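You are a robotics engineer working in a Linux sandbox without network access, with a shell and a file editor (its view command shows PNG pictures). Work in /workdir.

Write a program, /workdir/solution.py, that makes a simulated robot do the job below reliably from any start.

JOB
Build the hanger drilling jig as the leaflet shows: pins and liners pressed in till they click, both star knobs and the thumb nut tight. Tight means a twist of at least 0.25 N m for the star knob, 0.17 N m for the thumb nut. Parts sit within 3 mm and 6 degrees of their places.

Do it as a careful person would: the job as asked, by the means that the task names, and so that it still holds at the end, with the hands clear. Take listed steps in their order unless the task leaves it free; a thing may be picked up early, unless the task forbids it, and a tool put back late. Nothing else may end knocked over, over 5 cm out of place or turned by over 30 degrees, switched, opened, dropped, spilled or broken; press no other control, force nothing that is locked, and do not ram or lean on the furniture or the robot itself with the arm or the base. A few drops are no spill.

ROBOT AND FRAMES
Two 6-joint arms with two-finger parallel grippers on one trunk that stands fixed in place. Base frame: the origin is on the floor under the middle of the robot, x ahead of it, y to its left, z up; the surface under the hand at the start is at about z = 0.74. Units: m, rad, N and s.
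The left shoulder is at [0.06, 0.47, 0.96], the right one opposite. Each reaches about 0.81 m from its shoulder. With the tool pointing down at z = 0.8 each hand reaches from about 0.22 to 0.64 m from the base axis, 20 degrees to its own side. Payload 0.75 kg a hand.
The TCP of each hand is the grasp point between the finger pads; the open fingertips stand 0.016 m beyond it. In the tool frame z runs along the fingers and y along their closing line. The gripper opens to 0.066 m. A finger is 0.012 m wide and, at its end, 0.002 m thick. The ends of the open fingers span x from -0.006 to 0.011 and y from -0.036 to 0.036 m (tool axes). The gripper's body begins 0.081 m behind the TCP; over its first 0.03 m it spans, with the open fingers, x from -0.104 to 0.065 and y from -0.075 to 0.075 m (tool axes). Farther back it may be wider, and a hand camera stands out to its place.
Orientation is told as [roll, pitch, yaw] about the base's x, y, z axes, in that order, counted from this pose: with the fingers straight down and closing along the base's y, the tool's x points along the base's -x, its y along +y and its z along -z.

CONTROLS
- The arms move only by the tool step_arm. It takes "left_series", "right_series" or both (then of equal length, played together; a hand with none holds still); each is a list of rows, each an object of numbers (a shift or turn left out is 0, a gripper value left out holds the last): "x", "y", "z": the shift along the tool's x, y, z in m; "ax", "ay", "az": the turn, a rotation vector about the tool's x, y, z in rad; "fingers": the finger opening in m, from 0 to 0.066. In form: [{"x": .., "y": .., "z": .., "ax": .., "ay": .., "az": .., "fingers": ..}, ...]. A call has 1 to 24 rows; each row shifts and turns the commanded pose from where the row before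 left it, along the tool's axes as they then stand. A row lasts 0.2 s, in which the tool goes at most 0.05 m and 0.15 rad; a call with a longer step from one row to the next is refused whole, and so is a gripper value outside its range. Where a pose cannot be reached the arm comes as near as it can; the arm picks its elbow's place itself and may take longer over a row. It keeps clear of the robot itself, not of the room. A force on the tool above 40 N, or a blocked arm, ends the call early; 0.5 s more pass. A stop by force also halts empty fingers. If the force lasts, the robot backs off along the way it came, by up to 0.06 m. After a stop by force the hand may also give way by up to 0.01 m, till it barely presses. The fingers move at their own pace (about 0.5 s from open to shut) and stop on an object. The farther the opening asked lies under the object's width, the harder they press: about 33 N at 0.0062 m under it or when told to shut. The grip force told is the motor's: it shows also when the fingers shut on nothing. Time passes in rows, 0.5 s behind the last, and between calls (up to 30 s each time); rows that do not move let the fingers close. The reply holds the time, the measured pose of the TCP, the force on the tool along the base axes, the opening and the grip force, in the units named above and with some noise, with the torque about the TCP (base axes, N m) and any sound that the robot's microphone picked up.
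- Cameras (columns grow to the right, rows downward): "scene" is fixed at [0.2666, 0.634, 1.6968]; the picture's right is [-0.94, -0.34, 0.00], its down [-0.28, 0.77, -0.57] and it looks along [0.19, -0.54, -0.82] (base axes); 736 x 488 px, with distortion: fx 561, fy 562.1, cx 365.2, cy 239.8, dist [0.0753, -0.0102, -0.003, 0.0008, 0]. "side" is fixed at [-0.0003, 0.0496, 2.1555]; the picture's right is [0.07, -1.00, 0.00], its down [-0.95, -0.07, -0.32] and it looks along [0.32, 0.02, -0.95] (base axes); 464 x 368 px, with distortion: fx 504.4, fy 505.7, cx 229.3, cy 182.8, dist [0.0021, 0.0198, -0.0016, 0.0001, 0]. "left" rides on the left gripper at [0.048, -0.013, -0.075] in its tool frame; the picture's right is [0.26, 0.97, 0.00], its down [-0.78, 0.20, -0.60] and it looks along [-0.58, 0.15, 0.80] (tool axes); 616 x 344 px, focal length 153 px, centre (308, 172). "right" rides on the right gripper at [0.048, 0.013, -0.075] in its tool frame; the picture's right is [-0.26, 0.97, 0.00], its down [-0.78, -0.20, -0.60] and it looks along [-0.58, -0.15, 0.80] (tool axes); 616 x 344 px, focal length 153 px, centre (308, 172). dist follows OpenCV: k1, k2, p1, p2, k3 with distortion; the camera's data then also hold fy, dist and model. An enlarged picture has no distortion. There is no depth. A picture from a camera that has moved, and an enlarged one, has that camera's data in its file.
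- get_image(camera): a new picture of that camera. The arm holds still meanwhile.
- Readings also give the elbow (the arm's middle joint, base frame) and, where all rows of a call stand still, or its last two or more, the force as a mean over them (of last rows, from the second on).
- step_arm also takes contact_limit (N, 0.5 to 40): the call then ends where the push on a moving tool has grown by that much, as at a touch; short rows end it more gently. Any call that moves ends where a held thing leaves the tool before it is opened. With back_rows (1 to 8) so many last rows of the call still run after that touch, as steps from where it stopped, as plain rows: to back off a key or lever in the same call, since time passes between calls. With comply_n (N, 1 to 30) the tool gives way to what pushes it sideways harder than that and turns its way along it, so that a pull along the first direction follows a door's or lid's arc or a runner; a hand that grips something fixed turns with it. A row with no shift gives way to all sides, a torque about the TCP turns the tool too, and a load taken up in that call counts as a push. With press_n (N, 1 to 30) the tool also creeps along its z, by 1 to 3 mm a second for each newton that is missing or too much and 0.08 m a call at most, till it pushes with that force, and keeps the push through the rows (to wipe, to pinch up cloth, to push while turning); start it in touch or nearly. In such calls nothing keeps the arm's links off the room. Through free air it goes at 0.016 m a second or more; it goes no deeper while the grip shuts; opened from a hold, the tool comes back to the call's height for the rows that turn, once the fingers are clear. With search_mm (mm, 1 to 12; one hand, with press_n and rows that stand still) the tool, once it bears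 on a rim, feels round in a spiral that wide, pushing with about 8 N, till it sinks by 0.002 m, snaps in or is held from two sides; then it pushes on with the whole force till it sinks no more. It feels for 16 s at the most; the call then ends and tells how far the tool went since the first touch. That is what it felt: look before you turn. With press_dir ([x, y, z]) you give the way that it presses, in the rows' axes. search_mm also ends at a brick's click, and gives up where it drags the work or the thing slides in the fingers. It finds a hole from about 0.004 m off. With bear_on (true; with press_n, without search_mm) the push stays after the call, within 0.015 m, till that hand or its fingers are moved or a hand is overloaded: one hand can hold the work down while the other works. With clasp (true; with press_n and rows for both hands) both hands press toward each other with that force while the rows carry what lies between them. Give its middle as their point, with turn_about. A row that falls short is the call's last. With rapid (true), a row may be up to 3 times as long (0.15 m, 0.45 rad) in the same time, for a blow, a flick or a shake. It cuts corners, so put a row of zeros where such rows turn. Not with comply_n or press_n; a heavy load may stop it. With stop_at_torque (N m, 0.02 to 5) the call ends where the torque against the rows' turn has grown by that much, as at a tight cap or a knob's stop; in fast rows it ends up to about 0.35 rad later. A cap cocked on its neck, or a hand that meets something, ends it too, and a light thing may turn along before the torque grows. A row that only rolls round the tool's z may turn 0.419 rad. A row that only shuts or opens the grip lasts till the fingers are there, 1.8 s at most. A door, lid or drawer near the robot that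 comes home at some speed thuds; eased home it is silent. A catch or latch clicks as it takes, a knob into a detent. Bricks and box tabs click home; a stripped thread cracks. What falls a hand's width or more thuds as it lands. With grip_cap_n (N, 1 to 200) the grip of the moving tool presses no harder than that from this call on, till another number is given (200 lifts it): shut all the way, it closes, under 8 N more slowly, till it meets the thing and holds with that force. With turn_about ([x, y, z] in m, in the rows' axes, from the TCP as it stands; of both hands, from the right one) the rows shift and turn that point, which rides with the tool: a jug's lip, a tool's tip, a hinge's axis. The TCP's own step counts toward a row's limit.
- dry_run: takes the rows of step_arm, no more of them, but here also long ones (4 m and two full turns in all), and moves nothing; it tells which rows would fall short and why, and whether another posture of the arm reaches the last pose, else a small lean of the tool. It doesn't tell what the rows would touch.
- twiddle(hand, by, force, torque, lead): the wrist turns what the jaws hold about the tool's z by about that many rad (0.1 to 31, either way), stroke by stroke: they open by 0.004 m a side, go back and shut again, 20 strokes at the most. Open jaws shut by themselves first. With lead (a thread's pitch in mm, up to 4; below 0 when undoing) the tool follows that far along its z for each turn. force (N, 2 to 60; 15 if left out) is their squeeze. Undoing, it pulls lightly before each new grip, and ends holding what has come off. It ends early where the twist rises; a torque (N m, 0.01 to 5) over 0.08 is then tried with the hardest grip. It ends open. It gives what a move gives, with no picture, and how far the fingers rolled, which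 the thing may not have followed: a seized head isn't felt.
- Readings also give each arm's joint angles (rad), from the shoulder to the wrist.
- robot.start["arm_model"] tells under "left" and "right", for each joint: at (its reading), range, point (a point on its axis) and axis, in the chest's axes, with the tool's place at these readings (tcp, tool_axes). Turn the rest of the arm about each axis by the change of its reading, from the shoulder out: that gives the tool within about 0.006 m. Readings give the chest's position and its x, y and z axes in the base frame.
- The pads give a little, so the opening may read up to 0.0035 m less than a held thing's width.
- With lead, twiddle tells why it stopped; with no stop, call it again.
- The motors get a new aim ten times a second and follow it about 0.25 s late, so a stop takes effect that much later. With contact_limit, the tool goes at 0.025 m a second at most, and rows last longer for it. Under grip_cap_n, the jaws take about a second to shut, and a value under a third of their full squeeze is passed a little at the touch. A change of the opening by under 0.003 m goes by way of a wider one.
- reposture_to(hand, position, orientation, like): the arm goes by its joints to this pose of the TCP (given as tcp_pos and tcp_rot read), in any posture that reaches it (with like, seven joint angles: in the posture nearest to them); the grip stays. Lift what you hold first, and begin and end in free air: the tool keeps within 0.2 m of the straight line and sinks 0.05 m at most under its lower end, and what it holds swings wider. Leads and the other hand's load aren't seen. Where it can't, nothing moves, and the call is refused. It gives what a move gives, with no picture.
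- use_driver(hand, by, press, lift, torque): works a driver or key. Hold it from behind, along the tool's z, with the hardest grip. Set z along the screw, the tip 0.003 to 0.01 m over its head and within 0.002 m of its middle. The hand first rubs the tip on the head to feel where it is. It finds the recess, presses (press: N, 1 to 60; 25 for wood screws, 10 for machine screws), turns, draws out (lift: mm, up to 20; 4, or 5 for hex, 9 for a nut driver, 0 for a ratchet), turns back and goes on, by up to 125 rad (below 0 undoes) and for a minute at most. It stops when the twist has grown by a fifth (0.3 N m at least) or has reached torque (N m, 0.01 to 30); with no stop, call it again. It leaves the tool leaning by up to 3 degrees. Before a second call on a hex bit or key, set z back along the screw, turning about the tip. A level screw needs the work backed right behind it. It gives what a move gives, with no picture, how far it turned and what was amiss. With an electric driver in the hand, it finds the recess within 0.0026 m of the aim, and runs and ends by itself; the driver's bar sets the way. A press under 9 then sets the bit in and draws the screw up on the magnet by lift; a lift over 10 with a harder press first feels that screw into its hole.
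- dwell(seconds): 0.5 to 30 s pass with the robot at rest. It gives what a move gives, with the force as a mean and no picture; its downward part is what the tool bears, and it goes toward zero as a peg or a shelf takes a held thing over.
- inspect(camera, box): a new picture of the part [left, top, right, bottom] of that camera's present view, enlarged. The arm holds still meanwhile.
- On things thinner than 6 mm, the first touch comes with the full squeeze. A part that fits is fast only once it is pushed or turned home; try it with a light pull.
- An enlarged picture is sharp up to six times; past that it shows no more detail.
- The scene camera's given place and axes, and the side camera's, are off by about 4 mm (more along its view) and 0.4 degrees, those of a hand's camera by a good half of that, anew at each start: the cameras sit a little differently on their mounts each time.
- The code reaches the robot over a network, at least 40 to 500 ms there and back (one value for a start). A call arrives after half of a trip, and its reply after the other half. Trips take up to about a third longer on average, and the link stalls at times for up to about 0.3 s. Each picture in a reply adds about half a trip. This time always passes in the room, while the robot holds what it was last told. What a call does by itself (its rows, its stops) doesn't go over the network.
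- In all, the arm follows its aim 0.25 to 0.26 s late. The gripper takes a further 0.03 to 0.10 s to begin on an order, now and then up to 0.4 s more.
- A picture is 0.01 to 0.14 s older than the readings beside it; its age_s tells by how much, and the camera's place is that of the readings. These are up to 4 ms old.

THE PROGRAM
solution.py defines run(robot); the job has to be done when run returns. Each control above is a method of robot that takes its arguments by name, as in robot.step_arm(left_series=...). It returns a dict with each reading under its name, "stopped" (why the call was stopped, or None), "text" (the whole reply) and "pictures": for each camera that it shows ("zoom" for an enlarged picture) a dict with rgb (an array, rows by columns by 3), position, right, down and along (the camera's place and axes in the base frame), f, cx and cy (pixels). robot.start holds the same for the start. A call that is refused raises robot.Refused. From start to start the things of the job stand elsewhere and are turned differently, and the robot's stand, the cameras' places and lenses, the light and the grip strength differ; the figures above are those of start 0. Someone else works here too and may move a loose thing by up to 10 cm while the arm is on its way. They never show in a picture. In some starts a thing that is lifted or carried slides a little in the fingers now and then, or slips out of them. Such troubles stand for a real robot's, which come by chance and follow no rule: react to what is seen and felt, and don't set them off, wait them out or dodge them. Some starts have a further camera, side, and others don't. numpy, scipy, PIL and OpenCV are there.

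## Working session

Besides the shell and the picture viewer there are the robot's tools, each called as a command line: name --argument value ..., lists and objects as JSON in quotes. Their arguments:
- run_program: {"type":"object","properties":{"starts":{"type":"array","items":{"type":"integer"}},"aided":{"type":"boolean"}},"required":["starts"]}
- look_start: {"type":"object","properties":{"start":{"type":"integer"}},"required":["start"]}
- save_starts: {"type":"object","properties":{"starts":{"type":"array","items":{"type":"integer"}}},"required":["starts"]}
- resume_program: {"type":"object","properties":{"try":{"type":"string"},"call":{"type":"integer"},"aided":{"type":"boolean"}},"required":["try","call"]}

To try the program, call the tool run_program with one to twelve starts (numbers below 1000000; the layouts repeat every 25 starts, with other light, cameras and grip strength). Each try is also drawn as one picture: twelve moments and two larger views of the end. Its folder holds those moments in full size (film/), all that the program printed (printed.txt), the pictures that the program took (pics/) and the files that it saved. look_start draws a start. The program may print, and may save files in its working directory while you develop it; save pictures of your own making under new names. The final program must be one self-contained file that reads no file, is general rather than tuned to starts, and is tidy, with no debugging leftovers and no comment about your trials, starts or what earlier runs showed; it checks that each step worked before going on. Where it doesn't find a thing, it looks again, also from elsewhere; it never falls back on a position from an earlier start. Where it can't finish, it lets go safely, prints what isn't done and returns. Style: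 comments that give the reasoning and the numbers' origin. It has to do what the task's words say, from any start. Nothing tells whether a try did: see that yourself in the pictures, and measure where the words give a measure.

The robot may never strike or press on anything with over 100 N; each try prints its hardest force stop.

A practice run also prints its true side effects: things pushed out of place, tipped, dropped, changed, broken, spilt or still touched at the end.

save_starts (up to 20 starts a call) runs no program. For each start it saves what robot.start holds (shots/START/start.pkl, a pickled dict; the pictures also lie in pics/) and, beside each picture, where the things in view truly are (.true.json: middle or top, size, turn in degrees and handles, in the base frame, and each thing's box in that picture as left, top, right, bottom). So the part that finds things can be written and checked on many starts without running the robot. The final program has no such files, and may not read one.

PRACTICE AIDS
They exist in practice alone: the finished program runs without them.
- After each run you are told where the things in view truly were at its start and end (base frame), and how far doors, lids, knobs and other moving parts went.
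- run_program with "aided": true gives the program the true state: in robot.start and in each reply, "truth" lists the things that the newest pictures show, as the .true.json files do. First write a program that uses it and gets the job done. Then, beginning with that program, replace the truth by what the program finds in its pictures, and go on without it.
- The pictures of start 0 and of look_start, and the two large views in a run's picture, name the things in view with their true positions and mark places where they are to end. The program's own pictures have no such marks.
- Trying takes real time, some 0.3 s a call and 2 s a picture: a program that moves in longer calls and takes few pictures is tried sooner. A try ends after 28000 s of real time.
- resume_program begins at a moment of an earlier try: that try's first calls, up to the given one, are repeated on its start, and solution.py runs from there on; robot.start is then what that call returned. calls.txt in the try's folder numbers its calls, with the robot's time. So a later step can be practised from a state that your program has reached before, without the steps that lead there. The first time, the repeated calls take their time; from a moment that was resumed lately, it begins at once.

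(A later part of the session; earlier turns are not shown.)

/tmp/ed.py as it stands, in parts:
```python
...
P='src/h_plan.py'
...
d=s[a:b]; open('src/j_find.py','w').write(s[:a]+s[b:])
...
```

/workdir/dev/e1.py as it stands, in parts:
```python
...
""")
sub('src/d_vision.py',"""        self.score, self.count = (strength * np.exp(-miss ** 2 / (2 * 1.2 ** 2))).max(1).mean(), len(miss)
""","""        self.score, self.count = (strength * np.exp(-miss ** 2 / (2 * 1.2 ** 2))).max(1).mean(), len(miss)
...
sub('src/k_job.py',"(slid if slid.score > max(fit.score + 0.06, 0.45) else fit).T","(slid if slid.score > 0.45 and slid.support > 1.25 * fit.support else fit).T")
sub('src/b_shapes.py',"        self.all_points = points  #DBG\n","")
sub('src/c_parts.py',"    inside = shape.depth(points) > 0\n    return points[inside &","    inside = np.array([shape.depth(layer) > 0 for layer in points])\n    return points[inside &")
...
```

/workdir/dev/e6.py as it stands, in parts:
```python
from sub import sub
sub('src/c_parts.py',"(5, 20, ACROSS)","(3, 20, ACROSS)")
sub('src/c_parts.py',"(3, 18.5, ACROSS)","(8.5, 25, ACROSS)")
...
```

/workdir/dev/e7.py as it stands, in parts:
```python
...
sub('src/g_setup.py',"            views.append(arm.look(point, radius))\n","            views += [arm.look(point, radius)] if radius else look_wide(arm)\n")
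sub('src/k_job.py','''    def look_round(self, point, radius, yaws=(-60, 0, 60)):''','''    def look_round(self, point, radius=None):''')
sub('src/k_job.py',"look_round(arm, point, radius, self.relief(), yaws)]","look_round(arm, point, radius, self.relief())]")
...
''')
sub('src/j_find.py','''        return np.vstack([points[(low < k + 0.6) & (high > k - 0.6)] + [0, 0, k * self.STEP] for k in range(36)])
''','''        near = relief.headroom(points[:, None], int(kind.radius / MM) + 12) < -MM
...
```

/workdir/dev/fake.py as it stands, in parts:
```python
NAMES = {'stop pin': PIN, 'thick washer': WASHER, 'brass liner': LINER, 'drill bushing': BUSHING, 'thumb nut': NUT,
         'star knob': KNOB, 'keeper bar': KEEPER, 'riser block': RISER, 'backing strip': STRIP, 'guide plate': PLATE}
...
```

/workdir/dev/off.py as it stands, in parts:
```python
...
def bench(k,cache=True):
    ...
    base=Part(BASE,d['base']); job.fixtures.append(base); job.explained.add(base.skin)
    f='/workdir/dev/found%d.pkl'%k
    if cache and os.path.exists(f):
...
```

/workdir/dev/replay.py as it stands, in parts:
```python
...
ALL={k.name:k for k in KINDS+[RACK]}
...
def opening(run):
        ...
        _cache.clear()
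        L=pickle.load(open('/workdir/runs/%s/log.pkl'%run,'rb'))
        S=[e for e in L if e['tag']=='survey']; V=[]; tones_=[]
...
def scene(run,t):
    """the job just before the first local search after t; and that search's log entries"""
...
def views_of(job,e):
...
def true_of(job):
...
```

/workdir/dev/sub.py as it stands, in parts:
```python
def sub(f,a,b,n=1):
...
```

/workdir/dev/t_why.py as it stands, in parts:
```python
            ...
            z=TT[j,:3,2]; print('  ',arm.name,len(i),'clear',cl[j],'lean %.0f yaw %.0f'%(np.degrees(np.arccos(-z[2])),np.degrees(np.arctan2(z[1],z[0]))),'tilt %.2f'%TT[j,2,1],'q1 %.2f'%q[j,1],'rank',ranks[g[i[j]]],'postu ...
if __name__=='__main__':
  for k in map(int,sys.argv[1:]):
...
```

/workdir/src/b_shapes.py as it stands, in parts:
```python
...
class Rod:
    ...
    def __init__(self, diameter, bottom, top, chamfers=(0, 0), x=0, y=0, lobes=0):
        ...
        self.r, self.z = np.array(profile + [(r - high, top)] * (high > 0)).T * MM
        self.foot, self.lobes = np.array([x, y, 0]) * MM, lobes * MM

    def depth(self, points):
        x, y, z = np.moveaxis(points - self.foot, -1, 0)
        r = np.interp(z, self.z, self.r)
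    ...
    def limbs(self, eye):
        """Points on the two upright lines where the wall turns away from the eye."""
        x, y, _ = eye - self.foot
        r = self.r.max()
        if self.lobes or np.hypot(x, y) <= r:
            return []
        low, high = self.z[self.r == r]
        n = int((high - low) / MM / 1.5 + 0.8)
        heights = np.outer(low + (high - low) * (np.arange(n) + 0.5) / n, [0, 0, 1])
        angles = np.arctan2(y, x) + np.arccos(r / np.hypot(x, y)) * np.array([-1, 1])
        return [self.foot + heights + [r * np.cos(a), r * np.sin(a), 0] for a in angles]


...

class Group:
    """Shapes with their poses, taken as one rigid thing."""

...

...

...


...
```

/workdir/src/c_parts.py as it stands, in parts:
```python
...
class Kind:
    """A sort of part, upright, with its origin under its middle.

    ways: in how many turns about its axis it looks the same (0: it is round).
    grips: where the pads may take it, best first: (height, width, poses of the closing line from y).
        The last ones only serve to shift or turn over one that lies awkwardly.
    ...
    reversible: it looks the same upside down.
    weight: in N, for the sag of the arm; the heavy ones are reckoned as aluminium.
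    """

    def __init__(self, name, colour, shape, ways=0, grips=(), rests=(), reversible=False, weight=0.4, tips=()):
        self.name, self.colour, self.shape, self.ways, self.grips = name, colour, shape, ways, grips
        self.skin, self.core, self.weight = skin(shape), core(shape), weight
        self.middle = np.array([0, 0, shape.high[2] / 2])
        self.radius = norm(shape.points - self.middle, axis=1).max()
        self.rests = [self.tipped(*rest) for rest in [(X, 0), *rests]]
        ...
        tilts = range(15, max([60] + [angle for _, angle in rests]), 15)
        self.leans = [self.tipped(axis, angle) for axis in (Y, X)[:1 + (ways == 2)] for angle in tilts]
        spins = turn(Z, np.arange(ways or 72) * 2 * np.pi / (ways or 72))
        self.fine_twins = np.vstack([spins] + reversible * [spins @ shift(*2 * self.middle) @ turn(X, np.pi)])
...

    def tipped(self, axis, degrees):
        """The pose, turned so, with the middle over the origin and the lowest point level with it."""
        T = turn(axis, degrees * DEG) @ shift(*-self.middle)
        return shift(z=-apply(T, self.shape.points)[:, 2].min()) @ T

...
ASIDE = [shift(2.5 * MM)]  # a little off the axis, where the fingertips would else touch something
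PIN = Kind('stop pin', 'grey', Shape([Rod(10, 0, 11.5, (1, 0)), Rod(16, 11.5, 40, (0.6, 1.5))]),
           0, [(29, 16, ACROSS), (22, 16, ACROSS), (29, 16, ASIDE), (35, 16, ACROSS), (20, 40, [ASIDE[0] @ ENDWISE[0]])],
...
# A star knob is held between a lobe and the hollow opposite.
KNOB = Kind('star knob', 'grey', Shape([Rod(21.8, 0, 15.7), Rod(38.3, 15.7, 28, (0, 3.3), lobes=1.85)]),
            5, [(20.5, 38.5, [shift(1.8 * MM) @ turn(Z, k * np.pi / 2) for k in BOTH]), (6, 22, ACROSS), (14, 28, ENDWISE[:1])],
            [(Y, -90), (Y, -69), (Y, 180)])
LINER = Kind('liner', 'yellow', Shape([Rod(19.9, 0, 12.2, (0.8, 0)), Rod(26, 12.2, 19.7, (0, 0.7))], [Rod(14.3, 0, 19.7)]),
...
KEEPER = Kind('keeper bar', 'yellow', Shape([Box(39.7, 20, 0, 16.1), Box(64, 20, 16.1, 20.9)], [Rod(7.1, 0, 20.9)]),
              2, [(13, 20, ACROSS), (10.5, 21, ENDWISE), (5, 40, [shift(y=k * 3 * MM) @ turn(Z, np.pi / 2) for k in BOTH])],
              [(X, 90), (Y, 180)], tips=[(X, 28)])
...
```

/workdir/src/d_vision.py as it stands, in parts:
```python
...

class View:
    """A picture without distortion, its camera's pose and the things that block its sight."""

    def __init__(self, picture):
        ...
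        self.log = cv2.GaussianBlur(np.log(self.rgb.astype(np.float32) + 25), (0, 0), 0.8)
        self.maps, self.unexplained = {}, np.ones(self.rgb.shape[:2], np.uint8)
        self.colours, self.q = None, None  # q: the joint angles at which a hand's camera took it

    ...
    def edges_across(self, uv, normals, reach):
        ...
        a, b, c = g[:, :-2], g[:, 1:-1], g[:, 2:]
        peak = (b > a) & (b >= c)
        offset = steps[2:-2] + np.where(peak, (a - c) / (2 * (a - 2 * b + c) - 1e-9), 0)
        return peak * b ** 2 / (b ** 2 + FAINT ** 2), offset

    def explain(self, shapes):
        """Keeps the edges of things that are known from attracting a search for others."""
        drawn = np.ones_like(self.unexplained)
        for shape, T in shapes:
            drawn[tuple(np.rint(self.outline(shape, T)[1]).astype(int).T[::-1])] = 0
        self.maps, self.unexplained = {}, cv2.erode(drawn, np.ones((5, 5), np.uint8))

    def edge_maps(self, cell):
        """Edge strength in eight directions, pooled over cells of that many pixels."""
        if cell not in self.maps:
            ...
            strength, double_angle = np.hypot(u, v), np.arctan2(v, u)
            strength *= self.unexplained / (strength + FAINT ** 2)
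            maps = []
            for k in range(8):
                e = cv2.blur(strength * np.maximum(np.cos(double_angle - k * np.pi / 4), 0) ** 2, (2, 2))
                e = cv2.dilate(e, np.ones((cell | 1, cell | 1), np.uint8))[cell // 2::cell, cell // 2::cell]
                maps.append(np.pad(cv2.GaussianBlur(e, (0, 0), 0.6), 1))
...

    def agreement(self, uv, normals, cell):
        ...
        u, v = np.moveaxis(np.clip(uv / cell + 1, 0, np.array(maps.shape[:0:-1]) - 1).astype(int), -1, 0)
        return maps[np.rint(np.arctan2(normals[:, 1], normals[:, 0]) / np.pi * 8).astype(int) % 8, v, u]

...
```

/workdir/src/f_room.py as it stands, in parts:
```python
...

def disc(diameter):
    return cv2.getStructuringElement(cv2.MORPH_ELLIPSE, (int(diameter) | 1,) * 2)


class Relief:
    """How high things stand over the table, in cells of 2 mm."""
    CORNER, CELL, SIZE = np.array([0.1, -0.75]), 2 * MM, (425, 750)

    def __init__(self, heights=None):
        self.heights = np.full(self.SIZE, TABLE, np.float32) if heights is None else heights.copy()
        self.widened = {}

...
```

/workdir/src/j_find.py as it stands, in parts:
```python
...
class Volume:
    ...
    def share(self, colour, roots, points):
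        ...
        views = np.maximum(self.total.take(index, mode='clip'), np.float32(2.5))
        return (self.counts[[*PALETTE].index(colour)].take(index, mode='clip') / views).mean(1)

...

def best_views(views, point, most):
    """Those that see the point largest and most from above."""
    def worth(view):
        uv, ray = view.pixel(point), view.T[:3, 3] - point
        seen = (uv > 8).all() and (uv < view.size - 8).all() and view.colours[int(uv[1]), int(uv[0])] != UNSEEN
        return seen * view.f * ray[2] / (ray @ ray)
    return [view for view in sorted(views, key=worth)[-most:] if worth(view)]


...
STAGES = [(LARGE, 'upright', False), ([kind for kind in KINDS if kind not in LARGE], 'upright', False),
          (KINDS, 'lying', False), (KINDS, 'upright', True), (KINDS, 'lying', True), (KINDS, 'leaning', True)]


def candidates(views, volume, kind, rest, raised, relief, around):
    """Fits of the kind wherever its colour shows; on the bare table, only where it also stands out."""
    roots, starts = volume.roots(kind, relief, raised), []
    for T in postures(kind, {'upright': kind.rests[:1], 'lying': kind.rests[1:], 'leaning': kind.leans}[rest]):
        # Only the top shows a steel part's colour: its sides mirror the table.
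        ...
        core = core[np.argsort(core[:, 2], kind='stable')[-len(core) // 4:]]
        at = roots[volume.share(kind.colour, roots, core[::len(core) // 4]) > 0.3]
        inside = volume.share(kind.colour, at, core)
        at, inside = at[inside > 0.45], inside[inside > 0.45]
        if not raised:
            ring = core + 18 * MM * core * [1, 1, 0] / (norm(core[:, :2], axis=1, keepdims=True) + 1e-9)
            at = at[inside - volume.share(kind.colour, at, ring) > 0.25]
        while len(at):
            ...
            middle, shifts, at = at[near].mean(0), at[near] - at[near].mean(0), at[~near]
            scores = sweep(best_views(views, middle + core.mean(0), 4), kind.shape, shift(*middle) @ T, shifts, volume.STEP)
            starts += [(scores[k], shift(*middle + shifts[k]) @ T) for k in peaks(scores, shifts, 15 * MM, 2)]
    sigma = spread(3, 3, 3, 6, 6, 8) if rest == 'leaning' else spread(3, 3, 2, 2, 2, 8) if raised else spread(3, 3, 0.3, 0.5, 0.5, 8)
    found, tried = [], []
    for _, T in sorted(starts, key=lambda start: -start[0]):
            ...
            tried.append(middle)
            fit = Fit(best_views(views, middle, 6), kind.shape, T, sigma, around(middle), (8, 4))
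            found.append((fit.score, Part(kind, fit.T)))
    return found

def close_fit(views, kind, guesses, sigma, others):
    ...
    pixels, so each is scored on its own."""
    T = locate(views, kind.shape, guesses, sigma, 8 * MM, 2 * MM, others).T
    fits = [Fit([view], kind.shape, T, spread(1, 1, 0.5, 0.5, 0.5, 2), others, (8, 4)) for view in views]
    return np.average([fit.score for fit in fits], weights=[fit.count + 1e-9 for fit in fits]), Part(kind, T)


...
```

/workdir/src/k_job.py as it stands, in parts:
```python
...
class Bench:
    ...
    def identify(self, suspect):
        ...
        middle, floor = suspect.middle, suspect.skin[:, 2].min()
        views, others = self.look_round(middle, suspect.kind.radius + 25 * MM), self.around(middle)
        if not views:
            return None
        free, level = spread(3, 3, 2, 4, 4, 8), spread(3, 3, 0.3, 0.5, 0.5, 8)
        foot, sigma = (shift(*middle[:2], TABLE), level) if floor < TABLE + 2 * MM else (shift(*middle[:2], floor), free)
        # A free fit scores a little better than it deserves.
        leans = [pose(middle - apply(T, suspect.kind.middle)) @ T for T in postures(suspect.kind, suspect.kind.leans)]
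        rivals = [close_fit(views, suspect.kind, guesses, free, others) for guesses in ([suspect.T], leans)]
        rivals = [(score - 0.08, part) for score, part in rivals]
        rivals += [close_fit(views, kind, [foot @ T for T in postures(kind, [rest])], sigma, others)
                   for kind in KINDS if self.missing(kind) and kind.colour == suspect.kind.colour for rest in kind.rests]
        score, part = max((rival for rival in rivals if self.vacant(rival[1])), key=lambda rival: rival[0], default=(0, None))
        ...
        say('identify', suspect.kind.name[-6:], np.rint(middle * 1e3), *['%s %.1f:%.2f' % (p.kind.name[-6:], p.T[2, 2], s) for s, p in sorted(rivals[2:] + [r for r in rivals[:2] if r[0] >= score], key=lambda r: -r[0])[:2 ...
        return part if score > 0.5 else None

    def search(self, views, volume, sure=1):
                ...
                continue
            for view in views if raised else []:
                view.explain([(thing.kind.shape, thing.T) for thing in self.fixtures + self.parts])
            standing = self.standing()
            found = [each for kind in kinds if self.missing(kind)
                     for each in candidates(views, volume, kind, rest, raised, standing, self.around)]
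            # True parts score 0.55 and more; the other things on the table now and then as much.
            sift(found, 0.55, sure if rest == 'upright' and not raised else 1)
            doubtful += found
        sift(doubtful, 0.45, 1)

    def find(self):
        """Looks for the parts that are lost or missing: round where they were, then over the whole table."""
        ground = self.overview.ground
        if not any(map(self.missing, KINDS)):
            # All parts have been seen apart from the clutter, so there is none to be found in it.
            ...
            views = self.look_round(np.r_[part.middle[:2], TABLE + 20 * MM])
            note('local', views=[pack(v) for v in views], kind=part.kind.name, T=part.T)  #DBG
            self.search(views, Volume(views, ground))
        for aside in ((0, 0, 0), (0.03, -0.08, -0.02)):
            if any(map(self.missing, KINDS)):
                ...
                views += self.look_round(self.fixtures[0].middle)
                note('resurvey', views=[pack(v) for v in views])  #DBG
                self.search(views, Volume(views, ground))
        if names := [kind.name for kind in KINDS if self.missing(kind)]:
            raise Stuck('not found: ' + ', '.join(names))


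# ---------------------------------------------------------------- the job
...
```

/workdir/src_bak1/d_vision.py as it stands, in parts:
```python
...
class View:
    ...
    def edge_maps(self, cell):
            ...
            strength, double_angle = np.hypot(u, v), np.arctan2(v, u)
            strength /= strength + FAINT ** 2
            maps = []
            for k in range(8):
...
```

View /workdir/pics/a.png

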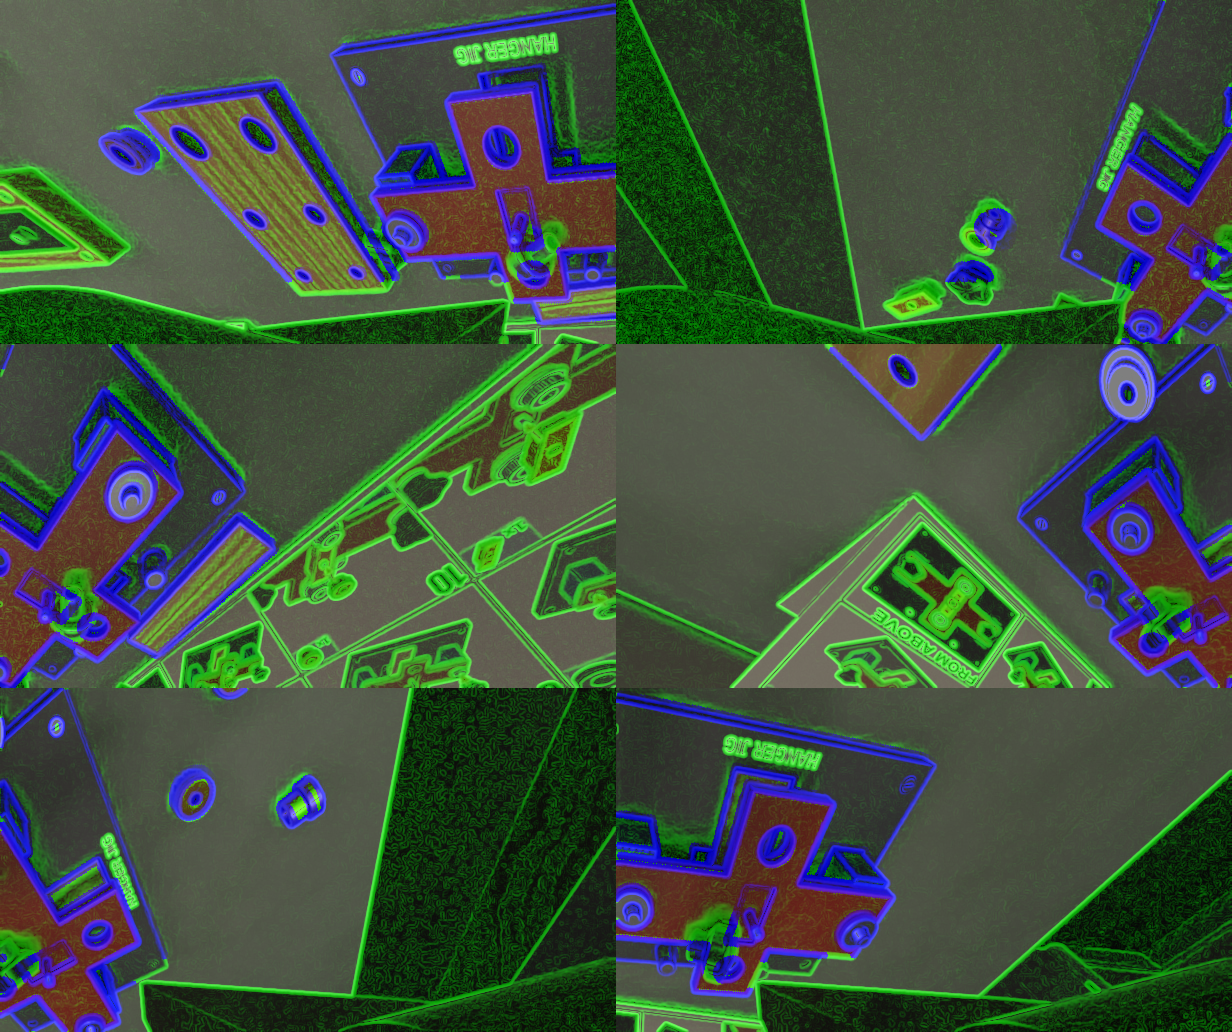

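```bash
cd /workdir; cat > /tmp/ed1.py <<'EOF'
import sys; sys.path.insert(0,'/workdir/dev')
from sub import sub
sub('src/b_shapes.py','''        """Points on the two upright lines where the wall turns away from the eye."""
        x, y, _ = eye - self.foot
        r = self.r.max()
        if self.lobes or np.hypot(x, y) <= r:
            return []
        low, high = self.z[self.r == r]
        n = int((high - low) / MM / 1.5 + 0.8)
        heights = np.outer(low + (high - low) * (np.arange(n) + 0.5) / n, [0, 0, 1])
        angles = np.arctan2(y, x) + np.arccos(r / np.hypot(x, y)) * np.array([-1, 1])
        return [self.foot + heights + [r * np.cos(a), r * np.sin(a), 0] for a in angles]
''','''        """Points on the upright lines where the wall turns away from the eye."""
        facing = (np.diff(self.rim) / (self.rim[1:] - eye[X] - 1j * eye[Y])).imag > 0
        low, high = self.z[self.r == self.r.max()]
        n = int((high - low) / MM / 1.5 + 0.8)
        heights = np.outer(low + (high - low) * (np.arange(n) + 0.5) / n, [0, 0, 1])
        return [heights + [p.real, p.imag, 0] for p in self.rim[:-1][facing != np.roll(facing, 1)]]
''')
sub('src/b_shapes.py','''        self.foot, self.lobes = np.array([x, y, 0]) * MM, lobes * MM
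''','''        self.foot, self.lobes = np.array([x, y, 0]) * MM, lobes * MM
        a = np.linspace(0, 2 * np.pi, 121)
        self.rim = (x + 1j * y + (r + lobes * np.cos(5 * a)) * np.exp(1j * a)) * MM  # as complex numbers
''')
sub('src/b_shapes.py','''class Group:
''','''class Silhouette:
    """A shape of which only the outer edges show."""

    def __init__(self, shape):
        self.shape, self.hides = shape, shape.hides

    def edges(self, eye):
        points, along = self.shape.edges(eye)
        across = np.cross(eye - points, along)
        across *= 0.6 * MM / norm(across, axis=1, keepdims=True)
        # On one side of an outer edge, the eye's ray misses the shape.
        outer = ~np.all([self.hides(p, eye) | self.hides(p, 2 * p - eye) for p in (points + across, points - across)], 0)
        return points[outer], along[outer]


class Group:
''')
sub('src/c_parts.py','''    """A sort of part, upright, with its origin under its middle.

''','''    """A sort of part, upright, with its origin under its middle.

    colour: one of the palette's; or steel, which is grey on top and mirrors what is round it; or black.
''')
sub('src/c_parts.py','''        self.skin, self.core, self.weight = skin(shape), core(shape), weight
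''','''        self.skin, self.core, self.weight = skin(shape), core(shape), weight
        self.looks = Silhouette(shape) if colour == 'black' else shape
''')
sub('src/c_parts.py','''        self.leans = [self.tipped(axis, angle) for axis in (Y, X)[:1 + (ways == 2)] for angle in tilts]
''','''        rolls = {2: (0, 90), 5: (0, 36)}.get(ways, [0])
        self.leans = [self.tipped(Y, angle, roll) for roll in rolls for angle in tilts]
''')
sub('src/c_parts.py','''    def tipped(self, axis, degrees):
''','''    def tipped(self, axis, degrees, roll=0):
''')
sub('src/c_parts.py','''turn(axis, degrees * DEG) @ shift(*-self.middle)''','''turn(axis, degrees * DEG) @ turn(Z, roll * DEG) @ shift(*-self.middle)''')
for k in ('stop pin','washer','bushing'): sub('src/c_parts.py',"Kind('%s', 'grey'"%k,"Kind('%s', 'steel'"%k)
sub('src/c_parts.py',"Kind('star knob', 'grey'","Kind('star knob', 'black'")
sub('src/c_parts.py',"(Y, -69)","(Y, -62)")
sub('src/c_parts.py',"(5, 40, [shift(y=k * 3 * MM)","(4, 40, [shift(y=k * 4.5 * MM)")

sub('src/d_vision.py','''        self.maps, self.unexplained = {}, np.ones(self.rgb.shape[:2], np.uint8)
''','''        self.maps, self.known = {}, np.zeros(self.rgb.shape[:2], np.uint8)  # known: a bit for each direction
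''')
sub('src/d_vision.py','''        peak = (b > a) & (b >= c)
        offset = steps[2:-2] + np.where(peak, (a - c) / (2 * (a - 2 * b + c) - 1e-9), 0)
''','''        known = cv2.remap(self.known, np.float32(uv[:, None] + steps[2:-2, None] * normals[:, None]), None, cv2.INTER_NEAREST)
        peak = (b > a) & (b >= c) & (known >> direction(normals)[:, None] & 1 == 0)
        offset = steps[2:-2] + np.where(peak, (a - c) / (2 * (a - 2 * b + c) - 1e-9), 0)
''')
sub('src/d_vision.py','''    def explain(self, shapes):
        """Keeps the edges of things that are known from attracting a search for others."""
        drawn = np.ones_like(self.unexplained)
        for shape, T in shapes:
            drawn[tuple(np.rint(self.outline(shape, T)[1]).astype(int).T[::-1])] = 0
        self.maps, self.unexplained = {}, cv2.erode(drawn, np.ones((5, 5), np.uint8))
''','''    def explain(self, shapes):
        """Keeps the edges of things that are known, to within a millimetre, from counting for others."""
        points, uv, normals = self.outline(Group(shapes), np.eye(4))
        self.maps, self.known = {}, 0 * self.known
        for k in range(8 * (len(uv) > 0)):
            drawn = np.zeros_like(self.known)
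            drawn[tuple(np.rint(uv[(direction(normals) - k + 1) % 8 < 3]).astype(int).T[::-1])] = 1 << k
            self.known |= cv2.dilate(drawn, disc(3 + 2 * MM * self.f / np.median(norm(points - self.T[:3, 3], axis=1))))
''')
sub('src/d_vision.py','''            strength *= self.unexplained / (strength + FAINT ** 2)
''','''            strength /= strength + FAINT ** 2
''')
sub('src/d_vision.py','''                e = cv2.blur(strength * np.maximum(np.cos(double_angle - k * np.pi / 4), 0) ** 2, (2, 2))
''','''                e = strength * np.maximum(np.cos(double_angle - k * np.pi / 4), 0) ** 2
                e = cv2.blur(e * (self.known >> k & 1 == 0), (2, 2))
''')
sub('src/d_vision.py','''maps[np.rint(np.arctan2(normals[:, 1], normals[:, 0]) / np.pi * 8).astype(int) % 8, v, u]''','''maps[direction(normals), v, u]''')
sub('src/d_vision.py','''class View:
''','''def disc(diameter):
    return cv2.getStructuringElement(cv2.MORPH_ELLIPSE, (int(diameter) | 1,) * 2)


def direction(normals):
    """Which of eight directions an edge has."""
    return np.rint(np.arctan2(normals[:, 1], normals[:, 0]) / np.pi * 8).astype(int) % 8


class View:
''')
sub('src/f_room.py','''def disc(diameter):
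    return cv2.getStructuringElement(cv2.MORPH_ELLIPSE, (int(diameter) | 1,) * 2)


''','')
sub('src/j_find.py','''self.counts[[*PALETTE].index(colour)]''','''self.counts[[*PALETTE].index(colour if colour in PALETTE else 'grey')]''')
sub('src/j_find.py','''        at = roots[volume.share(kind.colour, roots, core[::len(core) // 4]) > 0.3]
        inside = volume.share(kind.colour, at, core)
        at, inside = at[inside > 0.45], inside[inside > 0.45]
''','''        at = roots[shows(roots, core[::len(core) // 4]) > 0.3]
        inside = shows(at, core)
        at, inside = at[inside > 0.45], inside[inside > 0.45]
''')
sub('src/j_find.py','''inside - volume.share(kind.colour, at, ring) > 0.25''','''inside - shows(at, ring) > 0.25''')
sub('src/j_find.py','''    roots, starts = volume.roots(kind, relief, raised), []
''','''    def shows(roots, points):
        colours = [kind.colour] + ['red', 'wood'] * (raised and kind.colour == 'steel')
        return sum(volume.share(colour, roots, points) for colour in colours)

    roots, starts = volume.roots(kind, relief, raised), []
''')
sub('src/j_find.py','''4), kind.shape, shift(*middle) @ T, shifts''','''4), kind.looks, shift(*middle) @ T, shifts''')
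sub('src/j_find.py','''            fit = Fit(best_views(views, middle, 6), kind.shape, T, sigma, around(middle), (8, 4))
            found.append((fit.score, Part(kind, fit.T)))
''','''            best = best_views(views, middle, 6)
            fit = Fit(best, kind.looks, T, sigma, around(middle), (8, 4))
            found.append((merit(best, kind, [fit]), Part(kind, fit.T)))
''')
sub('src/j_find.py','''def candidates(''','''def merit(views, kind, fits):
    """The fits' score, marked down for what other things hide: a scrap of an outline fits anywhere."""
    whole = sum(len(view.outline(kind.looks, fits[0].T)[0]) for view in views)
    return sum(fit.score * fit.count for fit in fits) / (0.7 * sum(fit.count for fit in fits) + 0.3 * max(whole, 50))


def candidates(''')
sub('src/j_find.py','''    T = locate(views, kind.shape, guesses, sigma, 8 * MM, 2 * MM, others).T
    fits = [Fit([view], kind.shape, T, spread(1, 1, 0.5, 0.5, 0.5, 2), others, (8, 4)) for view in views]
    return np.average([fit.score for fit in fits], weights=[fit.count + 1e-9 for fit in fits]), Part(kind, T)
''','''    T = locate(views, kind.looks, guesses, sigma, 8 * MM, 2 * MM, others).T
    fits = [Fit([view], kind.looks, T, spread(1, 1, 0.5, 0.5, 0.5, 2), others, (8, 4)) for view in views]
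    return merit(views, kind, fits), Part(kind, T)
''')
EOF
python3 /tmp/ed1.py
cat > dev/t_r3.py <<'EOF'
from replay import *
cases=HARD+[('037_start261',800)]
if len(sys.argv)>1: cases=[cases[int(k)] for k in sys.argv[1:]]
for run,t in cases:
    job,later=scene(run,t); p,tilt=true_of(job); kind=job.sought
    V=views_of(job,later[0]); t0=time.time()
    for v in V: v.explain([(th.kind.shape,th.T) for th in job.fixtures+job.parts])
    ground=job.overview.ground & (job.clutter.headroom(job.overview.floor[:, :, None], 0) > -MM)
    vol=Volume(V,ground); out=['%s %d %s %d (%.0fs)'%(run[-3:],t,kind.name[-6:],tilt,time.time()-t0)]
    for kinds,rest,raised in STAGES[1:] if kind not in LARGE else STAGES:
        if kind not in kinds: continue
        t0=time.time(); F=candidates(V,vol,kind,rest,raised,job.standing(),job.around)
        good=[(s,q) for s,q in F if norm(q.middle-p)<.012]; bad=[s for s,q in F if norm(q.middle-p)>=.02 and job.vacant(q)]
        g=max(good,key=lambda x:x[0]) if good else None
        out.append('%s%s %s/%.2f %.0fs'%(rest[:3],'+'*raised,'%.2f@%d'%(g[0],np.degrees(np.arccos(g[1].T[2,2].clip(-1,1)))) if g else '-',max(bad+[0]),time.time()-t0))
    print(' | '.join(out),flush=True)
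EOF
cd dev; (OMP_NUM_THREADS=1 python3 t_r3.py 0 1 2 3 > o1.txt 2>&1 &  OMP_NUM_THREADS=1 python3 t_r3.py 4 5 6 7 8 > o2.txt 2>&1; wait); cat o1.txt o2.txt
```

```text
Still running in the background as job /tmp/bash_jobs.1000/02cc2ab8d902 (pid 21444).
```

```bash
cd /workdir/dev; cat o1.txt o2.txt
```

```text
263 791 mb nut 90 (1s) | upr 0.38@0/0.00 0s | lyi 0.53@90/0.48 0s | upr+ 0.44@3/0.15 0s | lyi+ 0.56@88/0.33 2s | lea+ 0.47@14/0.41 8s
263 1152 r knob 90 (1s) | upr 0.48@0/0.32 1s | lyi 0.60@89/0.34 4s | upr+ 0.44@1/0.31 8s | lyi+ 0.62@89/0.42 35s | lea+ 0.76@90/0.43 312s
```

```bash
cd /workdir; kill -- -$(cat /tmp/bash_jobs.1000/02cc2ab8d902/pid); cat > dev/t_r4.py <<'EOF'
from replay import *
def busy(views, points, radius):
    seen=[]
    for view in views:
        maps=view.edge_maps(4)[:,1:-1,1:-1]
        span=radius*view.f/np.median(norm(points-view.T[:3,3],axis=1))/4
        dens=np.array([cv2.GaussianBlur(m**2,(0,0),span*0.6) for m in maps])
        B=np.exp(np.log(dens+1e-3).mean(0))
        uv=view.pixel(points).astype(np.float32)[None]
        ok=cv2.remap(view.colours,uv[:,:1].repeat(1,1),None,cv2.INTER_NEAREST) if 0 else None
        u,v=np.clip(uv[0],0,view.size-1).astype(int).T
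        inside=(uv[0]>0).all(1)&(uv[0]<view.size-1).all(1)&(view.colours[v,u]!=UNSEEN)
        seen.append(np.where(inside,np.log(B[np.minimum(v//4,B.shape[0]-1),np.minimum(u//4,B.shape[1]-1)]),np.nan))
    seen=np.array(seen); n=np.isfinite(seen).sum(0)
    return np.exp((np.nansum(seen,0)+np.log(0.01))/(n+1))
import re
cases=[]
for run in sorted(os.listdir('/workdir/runs')):
    if run[:3] in('038',) or run=='037_start261':
        for l in open('/workdir/runs/%s/say.txt'%run):
            if ' DROP ' in l or 'knob slipped' in l: cases.append((run,float(l.split()[0])-.1))
if __name__=='__main__':
  for run,t in cases[int(sys.argv[1])::2] if 0 else [c for c in cases if int(c[0][-1]) in eval(sys.argv[1])]:
    job,later=scene(run,t); p,tilt=true_of(job); kind=job.sought
    if p[2]<TABLE+kind.radius*0.2+.016 or kind in LARGE: continue
    V=views_of(job,later[0]); t0=time.time()
    for v in V: v.explain([(th.kind.shape,th.T) for th in job.fixtures+job.parts])
    ground=job.overview.ground & (job.clutter.headroom(job.overview.floor[:, :, None], 0) > -MM)
    vol=Volume(V,ground); R=vol.roots(kind,job.standing(),True)+[0,0,kind.radius*0.6]
    b=busy(V,R,kind.radius); P=peaks(b,R,.025,15); d=norm(R[P]-p,axis=1); k=np.argmax(d<.02) if (d<.02).any() else -1
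    print(run[-3:],int(t),kind.name[-6:],np.rint(p*1e3),tilt,len(R),'rank',k,'d %.0f'%(d[k]*1e3),'%.3f best %.3f 8th %.3f'%(b[P[k]],b[P[0]],b[P[7]]),'%.1fs'%(time.time()-t0),flush=True)
EOF
cd dev; (OMP_NUM_THREADS=1 python3 t_r4.py 1,3,4,5,6 > o1.txt 2>&1 &  OMP_NUM_THREADS=1 python3 t_r4.py 8,9 > o2.txt 2>&1; wait); cat o1.txt o2.txt
```

```text
261 801 r knob [498.  68. 833.] 57 76490 rank 5 d 11 0.085 best 0.109 8th 0.079 0.8s
263 742 mb nut [502. -35. 825.] 0 82495 rank 1 d 8 0.146 best 0.172 8th 0.100 1.9s
263 2002 ushing [541. -16. 832.] 105 75554 rank 0 d 12 0.164 best 0.164 8th 0.113 1.7s
263 2067 er bar [523.  23. 827.] 0 77289 rank 14 d 18 0.103 best 0.127 8th 0.114 2.0s
263 2126 er bar [514. -39. 838.] 51 77624 rank 4 d 17 0.112 best 0.122 8th 0.102 1.9s
266 733 washer [461. 152. 762.] 0 73112 rank 1 d 5 0.164 best 0.176 8th 0.085 1.0s
266 852 mb nut [483.  59. 825.] 0 76319 rank 1 d 3 0.150 best 0.180 8th 0.091 1.1s
266 905 mb nut [462.  72. 825.] 0 75328 rank 1 d 14 0.148 best 0.185 8th 0.103 1.4s
266 1145 r knob [531.  40. 831.] 60 77630 rank 1 d 15 0.128 best 0.132 8th 0.094 1.1s
266 1460 er bar [442. -11. 768.] 90 75931 rank -1 d 138 0.081 best 0.105 8th 0.090 1.2s
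266 1619 er bar [560.  60. 827.] 0 76164 rank 7 d 13 0.109 best 0.128 8th 0.109 1.1s
268 1425 liner [518.  18. 826.] 0 76790 rank 1 d 5 0.174 best 0.174 8th 0.103 1.4s
269 1127 washer [515.  87. 820.] 0 76830 rank 0 d 3 0.151 best 0.151 8th 0.088 1.3s
269 1259 er bar [525.  72. 827.] 0 82274 rank 4 d 11 0.084 best 0.094 8th 0.080 1.4s
269 1320 er bar [510.  47. 827.] 0 82050 rank 5 d 7 0.078 best 0.104 8th 0.074 1.4s
269 1680 liner [488.  79. 770.] 77 79133 rank 1 d 4 0.151 best 0.163 8th 0.097 1.3s
269 1769 liner [486.  16. 826.] 92 75910 rank 1 d 4 0.173 best 0.184 8th 0.097 1.4s
269 1889 ushing [464.  81. 774.] 105 78191 rank 0 d 4 0.151 best 0.151 8th 0.078 1.4s
269 2316 ushing [500. -31. 774.] 105 79713 rank 0 d 15 0.136 best 0.136 8th 0.085 1.3s
```

```bash
cd /workdir; cat > /tmp/ed2.py <<'EOF'
import sys; sys.path.insert(0,'/workdir/dev')
from sub import sub
sub('src/j_find.py','''def best_views(views, point, most):
    """Those that see the point largest and most from above."""
    def worth(view):
        uv, ray = view.pixel(point), view.T[:3, 3] - point
        seen = (uv > 8).all() and (uv < view.size - 8).all() and view.colours[int(uv[1]), int(uv[0])] != UNSEEN
        return seen * view.f * ray[2] / (ray @ ray)
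    return [view for view in sorted(views, key=worth)[-most:] if worth(view)]
''','''def in_sight(view, points):
    """Which points lie in the free part of the picture, with their columns and rows."""
    uv = view.pixel(points)
    u, v = np.clip(uv, 0, view.size - 1).astype(int).T
    return ((uv > 8) & (uv < view.size - 8)).all(-1) & (view.colours[v, u] != UNSEEN), u, v


def best_views(views, point, most):
    """Those that see the point largest and most from above."""
    def worth(view):
        ray = view.T[:3, 3] - point
        return in_sight(view, point)[0] * view.f * ray[2] / (ray @ ray)
    return [view for view in sorted(views, key=worth)[-most:] if worth(view)]


def busiest(views, points, radius):
    """Which points are near the few where the views show unexplained edges of all directions, as a round part has."""
    total, count = np.full(len(points), np.log(0.01)), 1
    for view in views:
        seen, u, v = in_sight(view, points)
        if seen.any():
            span = radius * view.f / np.median(norm(points[seen] - view.T[:3, 3], axis=1))
            busy = np.log([cv2.GaussianBlur(edges ** 2, (0, 0), span / 7) + 1e-3 for edges in view.edge_maps(4)]).mean(0)
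            total, count = total + seen * busy[v // 4 + 1, u // 4 + 1], count + seen
    return (norm(points[:, None] - points[peaks(np.exp(total / count), points, 25 * MM, 10)], axis=-1) < 22 * MM).any(1)
''')
sub('src/j_find.py','''    roots, starts = volume.roots(kind, relief, raised), []
''','''    roots, starts = volume.roots(kind, relief, raised), []
    if raised and kind.colour not in PALETTE:  # on the grey base, their colour tells nothing
        roots = roots[busiest(views, roots + [0, 0, 0.6 * kind.radius], kind.radius)]
''')
sub('src/k_job.py','''        views, others = self.look_round(middle, suspect.kind.radius + 25 * MM), self.around(middle)
        if not views:
            return None
''','''        views, others = self.look_round(middle, suspect.kind.radius + 25 * MM), self.around(middle)
        if not views:
            return None
        for view in views:
            view.explain(others)
''')
sub('src/k_job.py','''            for view in views if raised else []:
                view.explain([(thing.kind.shape, thing.T) for thing in self.fixtures + self.parts])
''','''            for view in views:
                view.explain([(thing.kind.shape, thing.T) for thing in self.fixtures + self.parts])
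''')
sub('src/d_vision.py','''        points, uv, normals = self.outline(Group(shapes), np.eye(4))
        self.maps, self.known = {}, 0 * self.known
        for k in range(8 * (len(uv) > 0)):
''','''        self.maps, self.known = {}, 0 * self.known
        points, uv, normals = self.outline(Group(shapes), np.eye(4)) if shapes else ((), (), ())
        for k in range(8 if len(points) else 0):
''')
EOF
python3 /tmp/ed2.py
cat > dev/t_r5.py <<'EOF'
from replay import *
import replay,off,data,h
from t_r4 import cases
def deg(T): return np.degrees(np.arccos(T[2,2].clip(-1,1)))
res=[]
for run,t in [c for c in cases if int(c[0][-1]) in eval(sys.argv[1])]:
    job,later=scene(run,t); p,tilt=true_of(job); kind=job.sought; out=[]; bad=[]; seen=[]
    for e in later:
        if e['tag']!='identify' or ALL[e['kind']] is not kind: continue
        s=Part(kind,e['T'])
        if any(norm(s.middle-x)<.012 for x in seen) or len(seen)>5 and norm(s.middle-p)>.02: continue
        seen.append(s.middle)
        job.look_round=lambda *a:views_of(job,e); job.vacant=lambda p:True
        job.identify(s); R=LOG[-1]['rivals']; LOG.clear()
        sc,n,T=max(R,key=lambda r:r[0]); m=Part(kind,T).middle; old=max(r[0] for r in e['rivals'])
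        if norm(s.middle-p)<.025: out.append('%.2f(%.2f) d%.0f t%d'%(sc,old,norm(m-p)*1e3,deg(T)))
        else: bad.append('%.2f(%.2f)'%(sc,old))
    print(run[-3:],int(t),kind.name[-6:],tilt,'z%d'%(p[2]*1e3),*out,'| false',*bad,flush=True)
EOF
cd dev; (OMP_NUM_THREADS=1 timeout 560 python3 t_r5.py 1,3,4,5 > o1.txt 2>&1 &  OMP_NUM_THREADS=1 timeout 560 python3 t_r5.py 6,8,9 > o2.txt 2>&1; wait); cat o1.txt o2.txt | sed 's/| false$//'
```

```text
261 801 r knob 57 z833 | false 0.10(0.25) 0.10(0.15) 0.26(0.33) 0.12(0.11) 0.31(0.33) 0.09(0.23)
263 333  strip 0 z746 0.94(0.94) d1 t0 
263 487  plate 0 z776 0.84(0.87) d1 t0 
263 621 washer 0 z744 0.64(0.69) d1 t0 | false 0.14(0.43)
263 742 mb nut 0 z825 0.68(0.74) d1 t0 
263 790 mb nut 90 z752 0.62(0.70) d2 t89 0.35(0.37) d23 t92 | false 0.42(0.46) 0.17(0.36) 0.30(0.32)
263 1152 r knob 90 z760 0.61(0.47) d1 t91 0.33(0.29) d8 t61 0.47(0.38) d1 t89 | false 0.32(0.34) 0.24(0.40) 0.26(0.39) 0.19(0.30) 0.25(0.48)
263 1903 ushing 180 z758 0.70(0.70) d1 t179 
263 2002 ushing 105 z832 | false 0.12(0.69)
263 2067 er bar 0 z827 0.81(0.87) d1 t0 
263 2126 er bar 51 z838 | false 0.07(0.57)
263 2273 liner 180 z56 | false 0.16(0.36) 0.14(0.28) 0.21(0.34) 0.17(0.20) 0.17(0.36) 0.37(0.39)
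264 237 op pin 90 z748 0.66(0.66) d4 t90 
264 397  strip 0 z764 0.89(0.98) d2 t0 
265 697  plate 8 z772 0.74(0.76) d1 t7 
265 1254 washer 90 z752 0.76(0.76) d0 t90 | false 0.31(0.40) 0.30(0.37) 0.24(0.30) 0.33(0.40) 0.31(0.32) 0.22(0.56)
265 1711 er bar 180 z751 0.76(0.82) d1 t179 
266 261 op pin 107 z759 0.56(0.60) d2 t107 
266 484 riser 90 z753 0.76(0.76) d4 t90 
266 733 washer 0 z762 0.77(0.77) d3 t0 
266 852 mb nut 0 z825 0.77(0.81) d2 t0 
266 905 mb nut 0 z825 0.76(0.82) d2 t0 
266 986 liner 180 z750 0.81(0.81) d1 t179 
266 1075 liner 90 z752 0.78(0.78) d2 t90 
266 1145 r knob 60 z831 | false 0.19(0.22) 0.19(0.21) 0.07(0.43) 0.27(0.59)
266 1287 ushing 180 z758 | false 0.26(0.40) 0.10(0.80)
266 1460 er bar 90 z768 0.79(0.82) d2 t89 
266 1619 er bar 0 z827 0.82(0.86) d3 t0 
268 311  strip 0 z764 0.86(0.94) d1 t1 
268 606 r knob 60 z756 0.73(0.49) d2 t60 | false 0.28(0.44)
268 823 r knob 180 z754 0.90(0.68) d2 t179 
268 915 ushing 0 z158 | false 0.21(0.45) 0.25(0.43) 0.24(0.43) 0.21(0.20) 0.26(0.25) 0.27(0.38)
268 1365 liner 0 z750 0.76(0.77) d1 t0 
268 1425 liner 0 z826 0.84(0.84) d1 t0 
268 1512 er bar 90 z750 0.79(0.80) d1 t90 | false 0.52(0.49)
269 787  plate 7 z769 0.80(0.81) d1 t7 
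269 1127 washer 0 z820 0.76(0.82) d1 t0 
269 1259 er bar 0 z827 0.87(0.89) d1 t0 
269 1320 er bar 0 z827 0.88(0.91) d1 t0 
269 1414 mb nut 180 z749 0.64(0.65) d2 t179 
269 1580 mb nut 180 z749 0.71(0.71) d1 t179 
269 1680 liner 77 z770 0.76(0.79) d1 t76 
269 1769 liner 92 z826 0.79(0.89) d1 t92 | false 0.26(0.50)
269 1889 ushing 105 z774 0.70(0.71) d1 t105 
269 2316 ushing 105 z774 0.57(0.69) d1 t105 
269 2409 r knob 180 z754 0.90(0.67) d2 t179 
269 2506 r knob 90 z759 0.69(0.53) d2 t89 
```

```bash
cd /workdir; cat > dev/t_r6.py <<'EOF'
from replay import *
from t_r4 import cases
good=[]
for run,t in [c for c in cases if int(c[0][-1]) in eval(sys.argv[1])]:
    job,later=scene(run,t); V=views_of(job,later[0]); out=[]
    for q in job.loose():
        B=best_views(V,q.middle,4)
        if len(B)<2: continue
        s,new=close_fit(B,q.kind,[q.T],spread(3, 3, 0.3, 0.5, 0.5, 8),job.around(q.middle,q))
        d=min([norm(q.middle-job.off-x['centre']) for n in job.truth if NAMES[n] is q.kind for x in job.truth[n]]+[.999])
        if d>.005 or s<.5: out.append('%s d%.0f %.2f m%.0f n%d'%(q.kind.name[-6:],d*1e3,s,norm(new.middle-q.middle)*1e3,len(B)))
        else: good.append(s)
    if out: print(run[-3:],int(t),*out,sep=' | ',flush=True)
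print(len(good),np.percentile(good,[0,5,25,50,90]))
EOF
cd dev; (OMP_NUM_THREADS=1 timeout 560 python3 t_r6.py 1,3,4,5 > o1.txt 2>&1 &  OMP_NUM_THREADS=1 timeout 560 python3 t_r6.py 6,8,9 > o2.txt 2>&1; wait); cat o1.txt o2.txt
```

```text
263 | 790 | liner d17 0.37 m10 n2
263 | 2067 | ushing d60 0.12 m7 n4
263 | 2126 | liner d21 0.43 m4 n2 | ushing d56 0.15 m8 n4
263 | 2273 | ushing d56 0.17 m6 n4 | er bar d67 0.14 m2 n4
43 [0.61 0.68 0.73 0.8  0.9 ]
266 | 1287 | r knob d94 0.45 m9 n4
266 | 1460 | r knob d42 0.49 m3 n2 | r knob d94 0.49 m7 n4 | ushing d159 0.00 m0 n3
266 | 1619 | r knob d94 0.21 m7 n3 | ushing d159 0.18 m11 n4
269 | 1680 | mb nut d6 0.68 m6 n2
269 | 1769 | mb nut d6 0.69 m5 n2
88 [0.63 0.69 0.76 0.8  0.88]
```

```bash
cd /workdir; cat > /tmp/ed3.py <<'EOF'
import sys; sys.path.insert(0,'/workdir/dev')
from sub import sub
sub('src/c_parts.py','''    colour: one of the palette's; or steel, which is grey on top and mirrors what is round it; or black.
''','')
sub('src/c_parts.py','''reckoned as aluminium.
''','''reckoned as aluminium.
    dark: only its silhouette shows from afar.
''')
sub('src/c_parts.py','''weight=0.4, tips=()):''','''weight=0.4, tips=(), dark=False):''')
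sub('src/c_parts.py',"if colour == 'black' else","if dark else")
for k in ('stop pin','washer','bushing'): sub('src/c_parts.py',"Kind('%s', 'steel'"%k,"Kind('%s', 'grey'"%k)
sub('src/c_parts.py',"Kind('star knob', 'black'","Kind('star knob', 'grey'")
sub('src/c_parts.py',"(Y, -62), (Y, 180)])","(Y, -62), (Y, 180)], dark=True)")
sub('src/j_find.py','''index(colour if colour in PALETTE else 'grey')]''','''index(colour)]''')
sub('src/j_find.py','''        colours = [kind.colour] + ['red', 'wood'] * (raised and kind.colour == 'steel')
''','''        # Steel mirrors what it lies on.
        colours = [kind.colour] + ['red', 'wood'] * (raised and kind in (PIN, WASHER, BUSHING))
''')
sub('src/j_find.py','''    if raised and kind.colour not in PALETTE:  # on the grey base, their colour tells nothing
''','''    if raised and kind.colour == BASE.colour:
''')
sub('src/k_job.py','''        free, level = spread(3, 3, 2, 4, 4, 8), spread(3, 3, 0.3, 0.5, 0.5, 8)
        foot, sigma = (shift(*middle[:2], TABLE), level) if floor < TABLE + 2 * MM else (shift(*middle[:2], floor), free)
''','''        foot, sigma = (shift(*middle[:2], TABLE), LEVEL) if floor < TABLE + 2 * MM else (shift(*middle[:2], floor), FREE)
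''')
sub('src/k_job.py','''guesses, free, others) for guesses''','''guesses, FREE, others) for guesses''')
sub('src/k_job.py','''for kind in KINDS if self.missing(kind) and kind.colour == suspect.kind.colour for rest in kind.rests]''',
'''for kind in KINDS if kind.colour == suspect.kind.colour and (self.missing(kind) or self.loose(kind))
                   for rest in kind.rests]''')
sub('src/k_job.py','''        return part if score > 0.5 else None
''','''        # Seen so, true parts score 0.55 and more, and anything else 0.45 at the most.
        return part if score > 0.5 and self.missing(part.kind) else None
''')
sub('src/k_job.py','''            # True parts score 0.55 and more; the other things on the table now and then as much.
            sift(found, 0.55, sure if rest == 'upright' and not raised else 1)
            doubtful += found
        sift(doubtful, 0.45, 1)
''','''            sift(found, 0.5, sure if rest == 'upright' and not raised else 1)
            doubtful += found
        sift(doubtful, 0.37, 1)

    def displaced(self, views):
        """The loose parts that these views do not show where they were: one that falls knocks others about."""
        seen = [(part, best_views(views, part.middle, 4)) for part in self.loose()]
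        return [part for part, best in seen if len(best) > 1
                and close_fit(best, part.kind, [part.T], LEVEL, self.around(part.middle, part))[0] < 0.55]
''')
sub('src/k_job.py','''        ground = self.overview.ground
        if not any''','''        def seek(views):
            gone = self.displaced(views)
            say('displaced', [(p.kind.name, np.rint(p.middle * 1e3)) for p in gone])  #DBG
            doubted.extend(gone)
            self.parts = [part for part in self.parts if part not in gone]
            self.search(views, Volume(views, ground))

        ground, doubted = self.overview.ground, []
        if not any''')
sub('src/k_job.py','''T=part.T)  #DBG
            self.search(views, Volume(views, ground))
''','''T=part.T)  #DBG
            seek(views)
''')
sub('src/k_job.py','''in views])  #DBG
                self.search(views, Volume(views, ground))
''','''in views])  #DBG
                seek(views)
        for part in doubted:
            if self.missing(part.kind):  # then it is just hidden
                self.parts.append(part)
''')
sub('src/j_find.py','''    sigma = spread(3, 3, 3, 6, 6, 8) if rest == 'leaning' else spread(3, 3, 2, 2, 2, 8) if raised else spread(3, 3, 0.3, 0.5, 0.5, 8)
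''','''    sigma = FREE if raised else LEVEL
''')
sub('src/j_find.py','''(KINDS, 'leaning', True)]
''','''(KINDS, 'leaning', True)]
# How far off a guessed pose may be: on the bare table, and anywhere else.
LEVEL, FREE = spread(3, 3, 0.3, 0.5, 0.5, 8), spread(3, 3, 2.5, 4, 4, 8)
''')
EOF
python3 /tmp/ed3.py
cd dev; (OMP_NUM_THREADS=1 timeout 570 python3 t_r3.py 0 1 2 3 8 > o1.txt 2>&1 &  OMP_NUM_THREADS=1 timeout 570 python3 t_r3.py 4 5 6 7 > o2.txt 2>&1; wait); cat o1.txt o2.txt
```

```text
263 791 mb nut 90 (2s) | upr 0.38@0/0.00 0s | lyi 0.53@90/0.48 1s | upr+ 0.46@7/0.15 0s | lyi+ 0.56@87/0.33 3s | lea+ 0.47@16/0.41 14s
263 1152 r knob 90 (1s) | upr 0.48@0/0.32 2s | lyi 0.60@89/0.34 9s | upr+ 0.48@0/0.29 4s | lyi+ 0.47@62/0.37 15s | lea+ 0.51@157/0.42 91s
263 2002 ushing 105 (1s) | upr -/0.44 1s | lyi -/0.39 7s | upr+ 0.37@2/0.35 3s | lyi+ 0.58@105/0.37 29s | lea+ 0.59@105/0.38 113s
263 2126 er bar 51 (1s) | upr -/0.00 0s | lyi -/0.00 1s | upr+ 0.31@1/0.33 4s | lyi+ 0.38@94/0.31 9s | lea+ 0.74@50/0.41 65s
261 800 r knob 57 (1s) | upr -/0.38 1s | lyi -/0.45 6s | upr+ 0.43@1/0.29 3s | lyi+ 0.66@59/0.41 14s | lea+ 0.66@58/0.42 59s
266 1145 r knob 60 (1s) | upr -/0.26 2s | lyi -/0.34 10s | upr+ 0.40@2/0.29 8s | lyi+ 0.67@60/0.42 29s | lea+ 0.66@58/0.43 166s
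266 1287 ushing 180 (1s) | upr -/0.30 1s | lyi -/0.38 6s | upr+ -/0.33 2s | lyi+ -/0.42 20s | lea+ -/0.39 84s
265 1254 washer 90 (1s) | upr -/0.00 1s | lyi -/0.53 2s | upr+ -/0.35 3s | lyi+ -/0.61 15s | lea+ -/0.61 41s
268 606 r knob 60 (1s) | upr 0.49@0/0.33 2s | lyi 0.86@61/0.39 9s | upr+ 0.50@0/0.34 3s | lyi+ 0.87@59/0.42 13s | lea+ 0.87@59/0.46 92s
```

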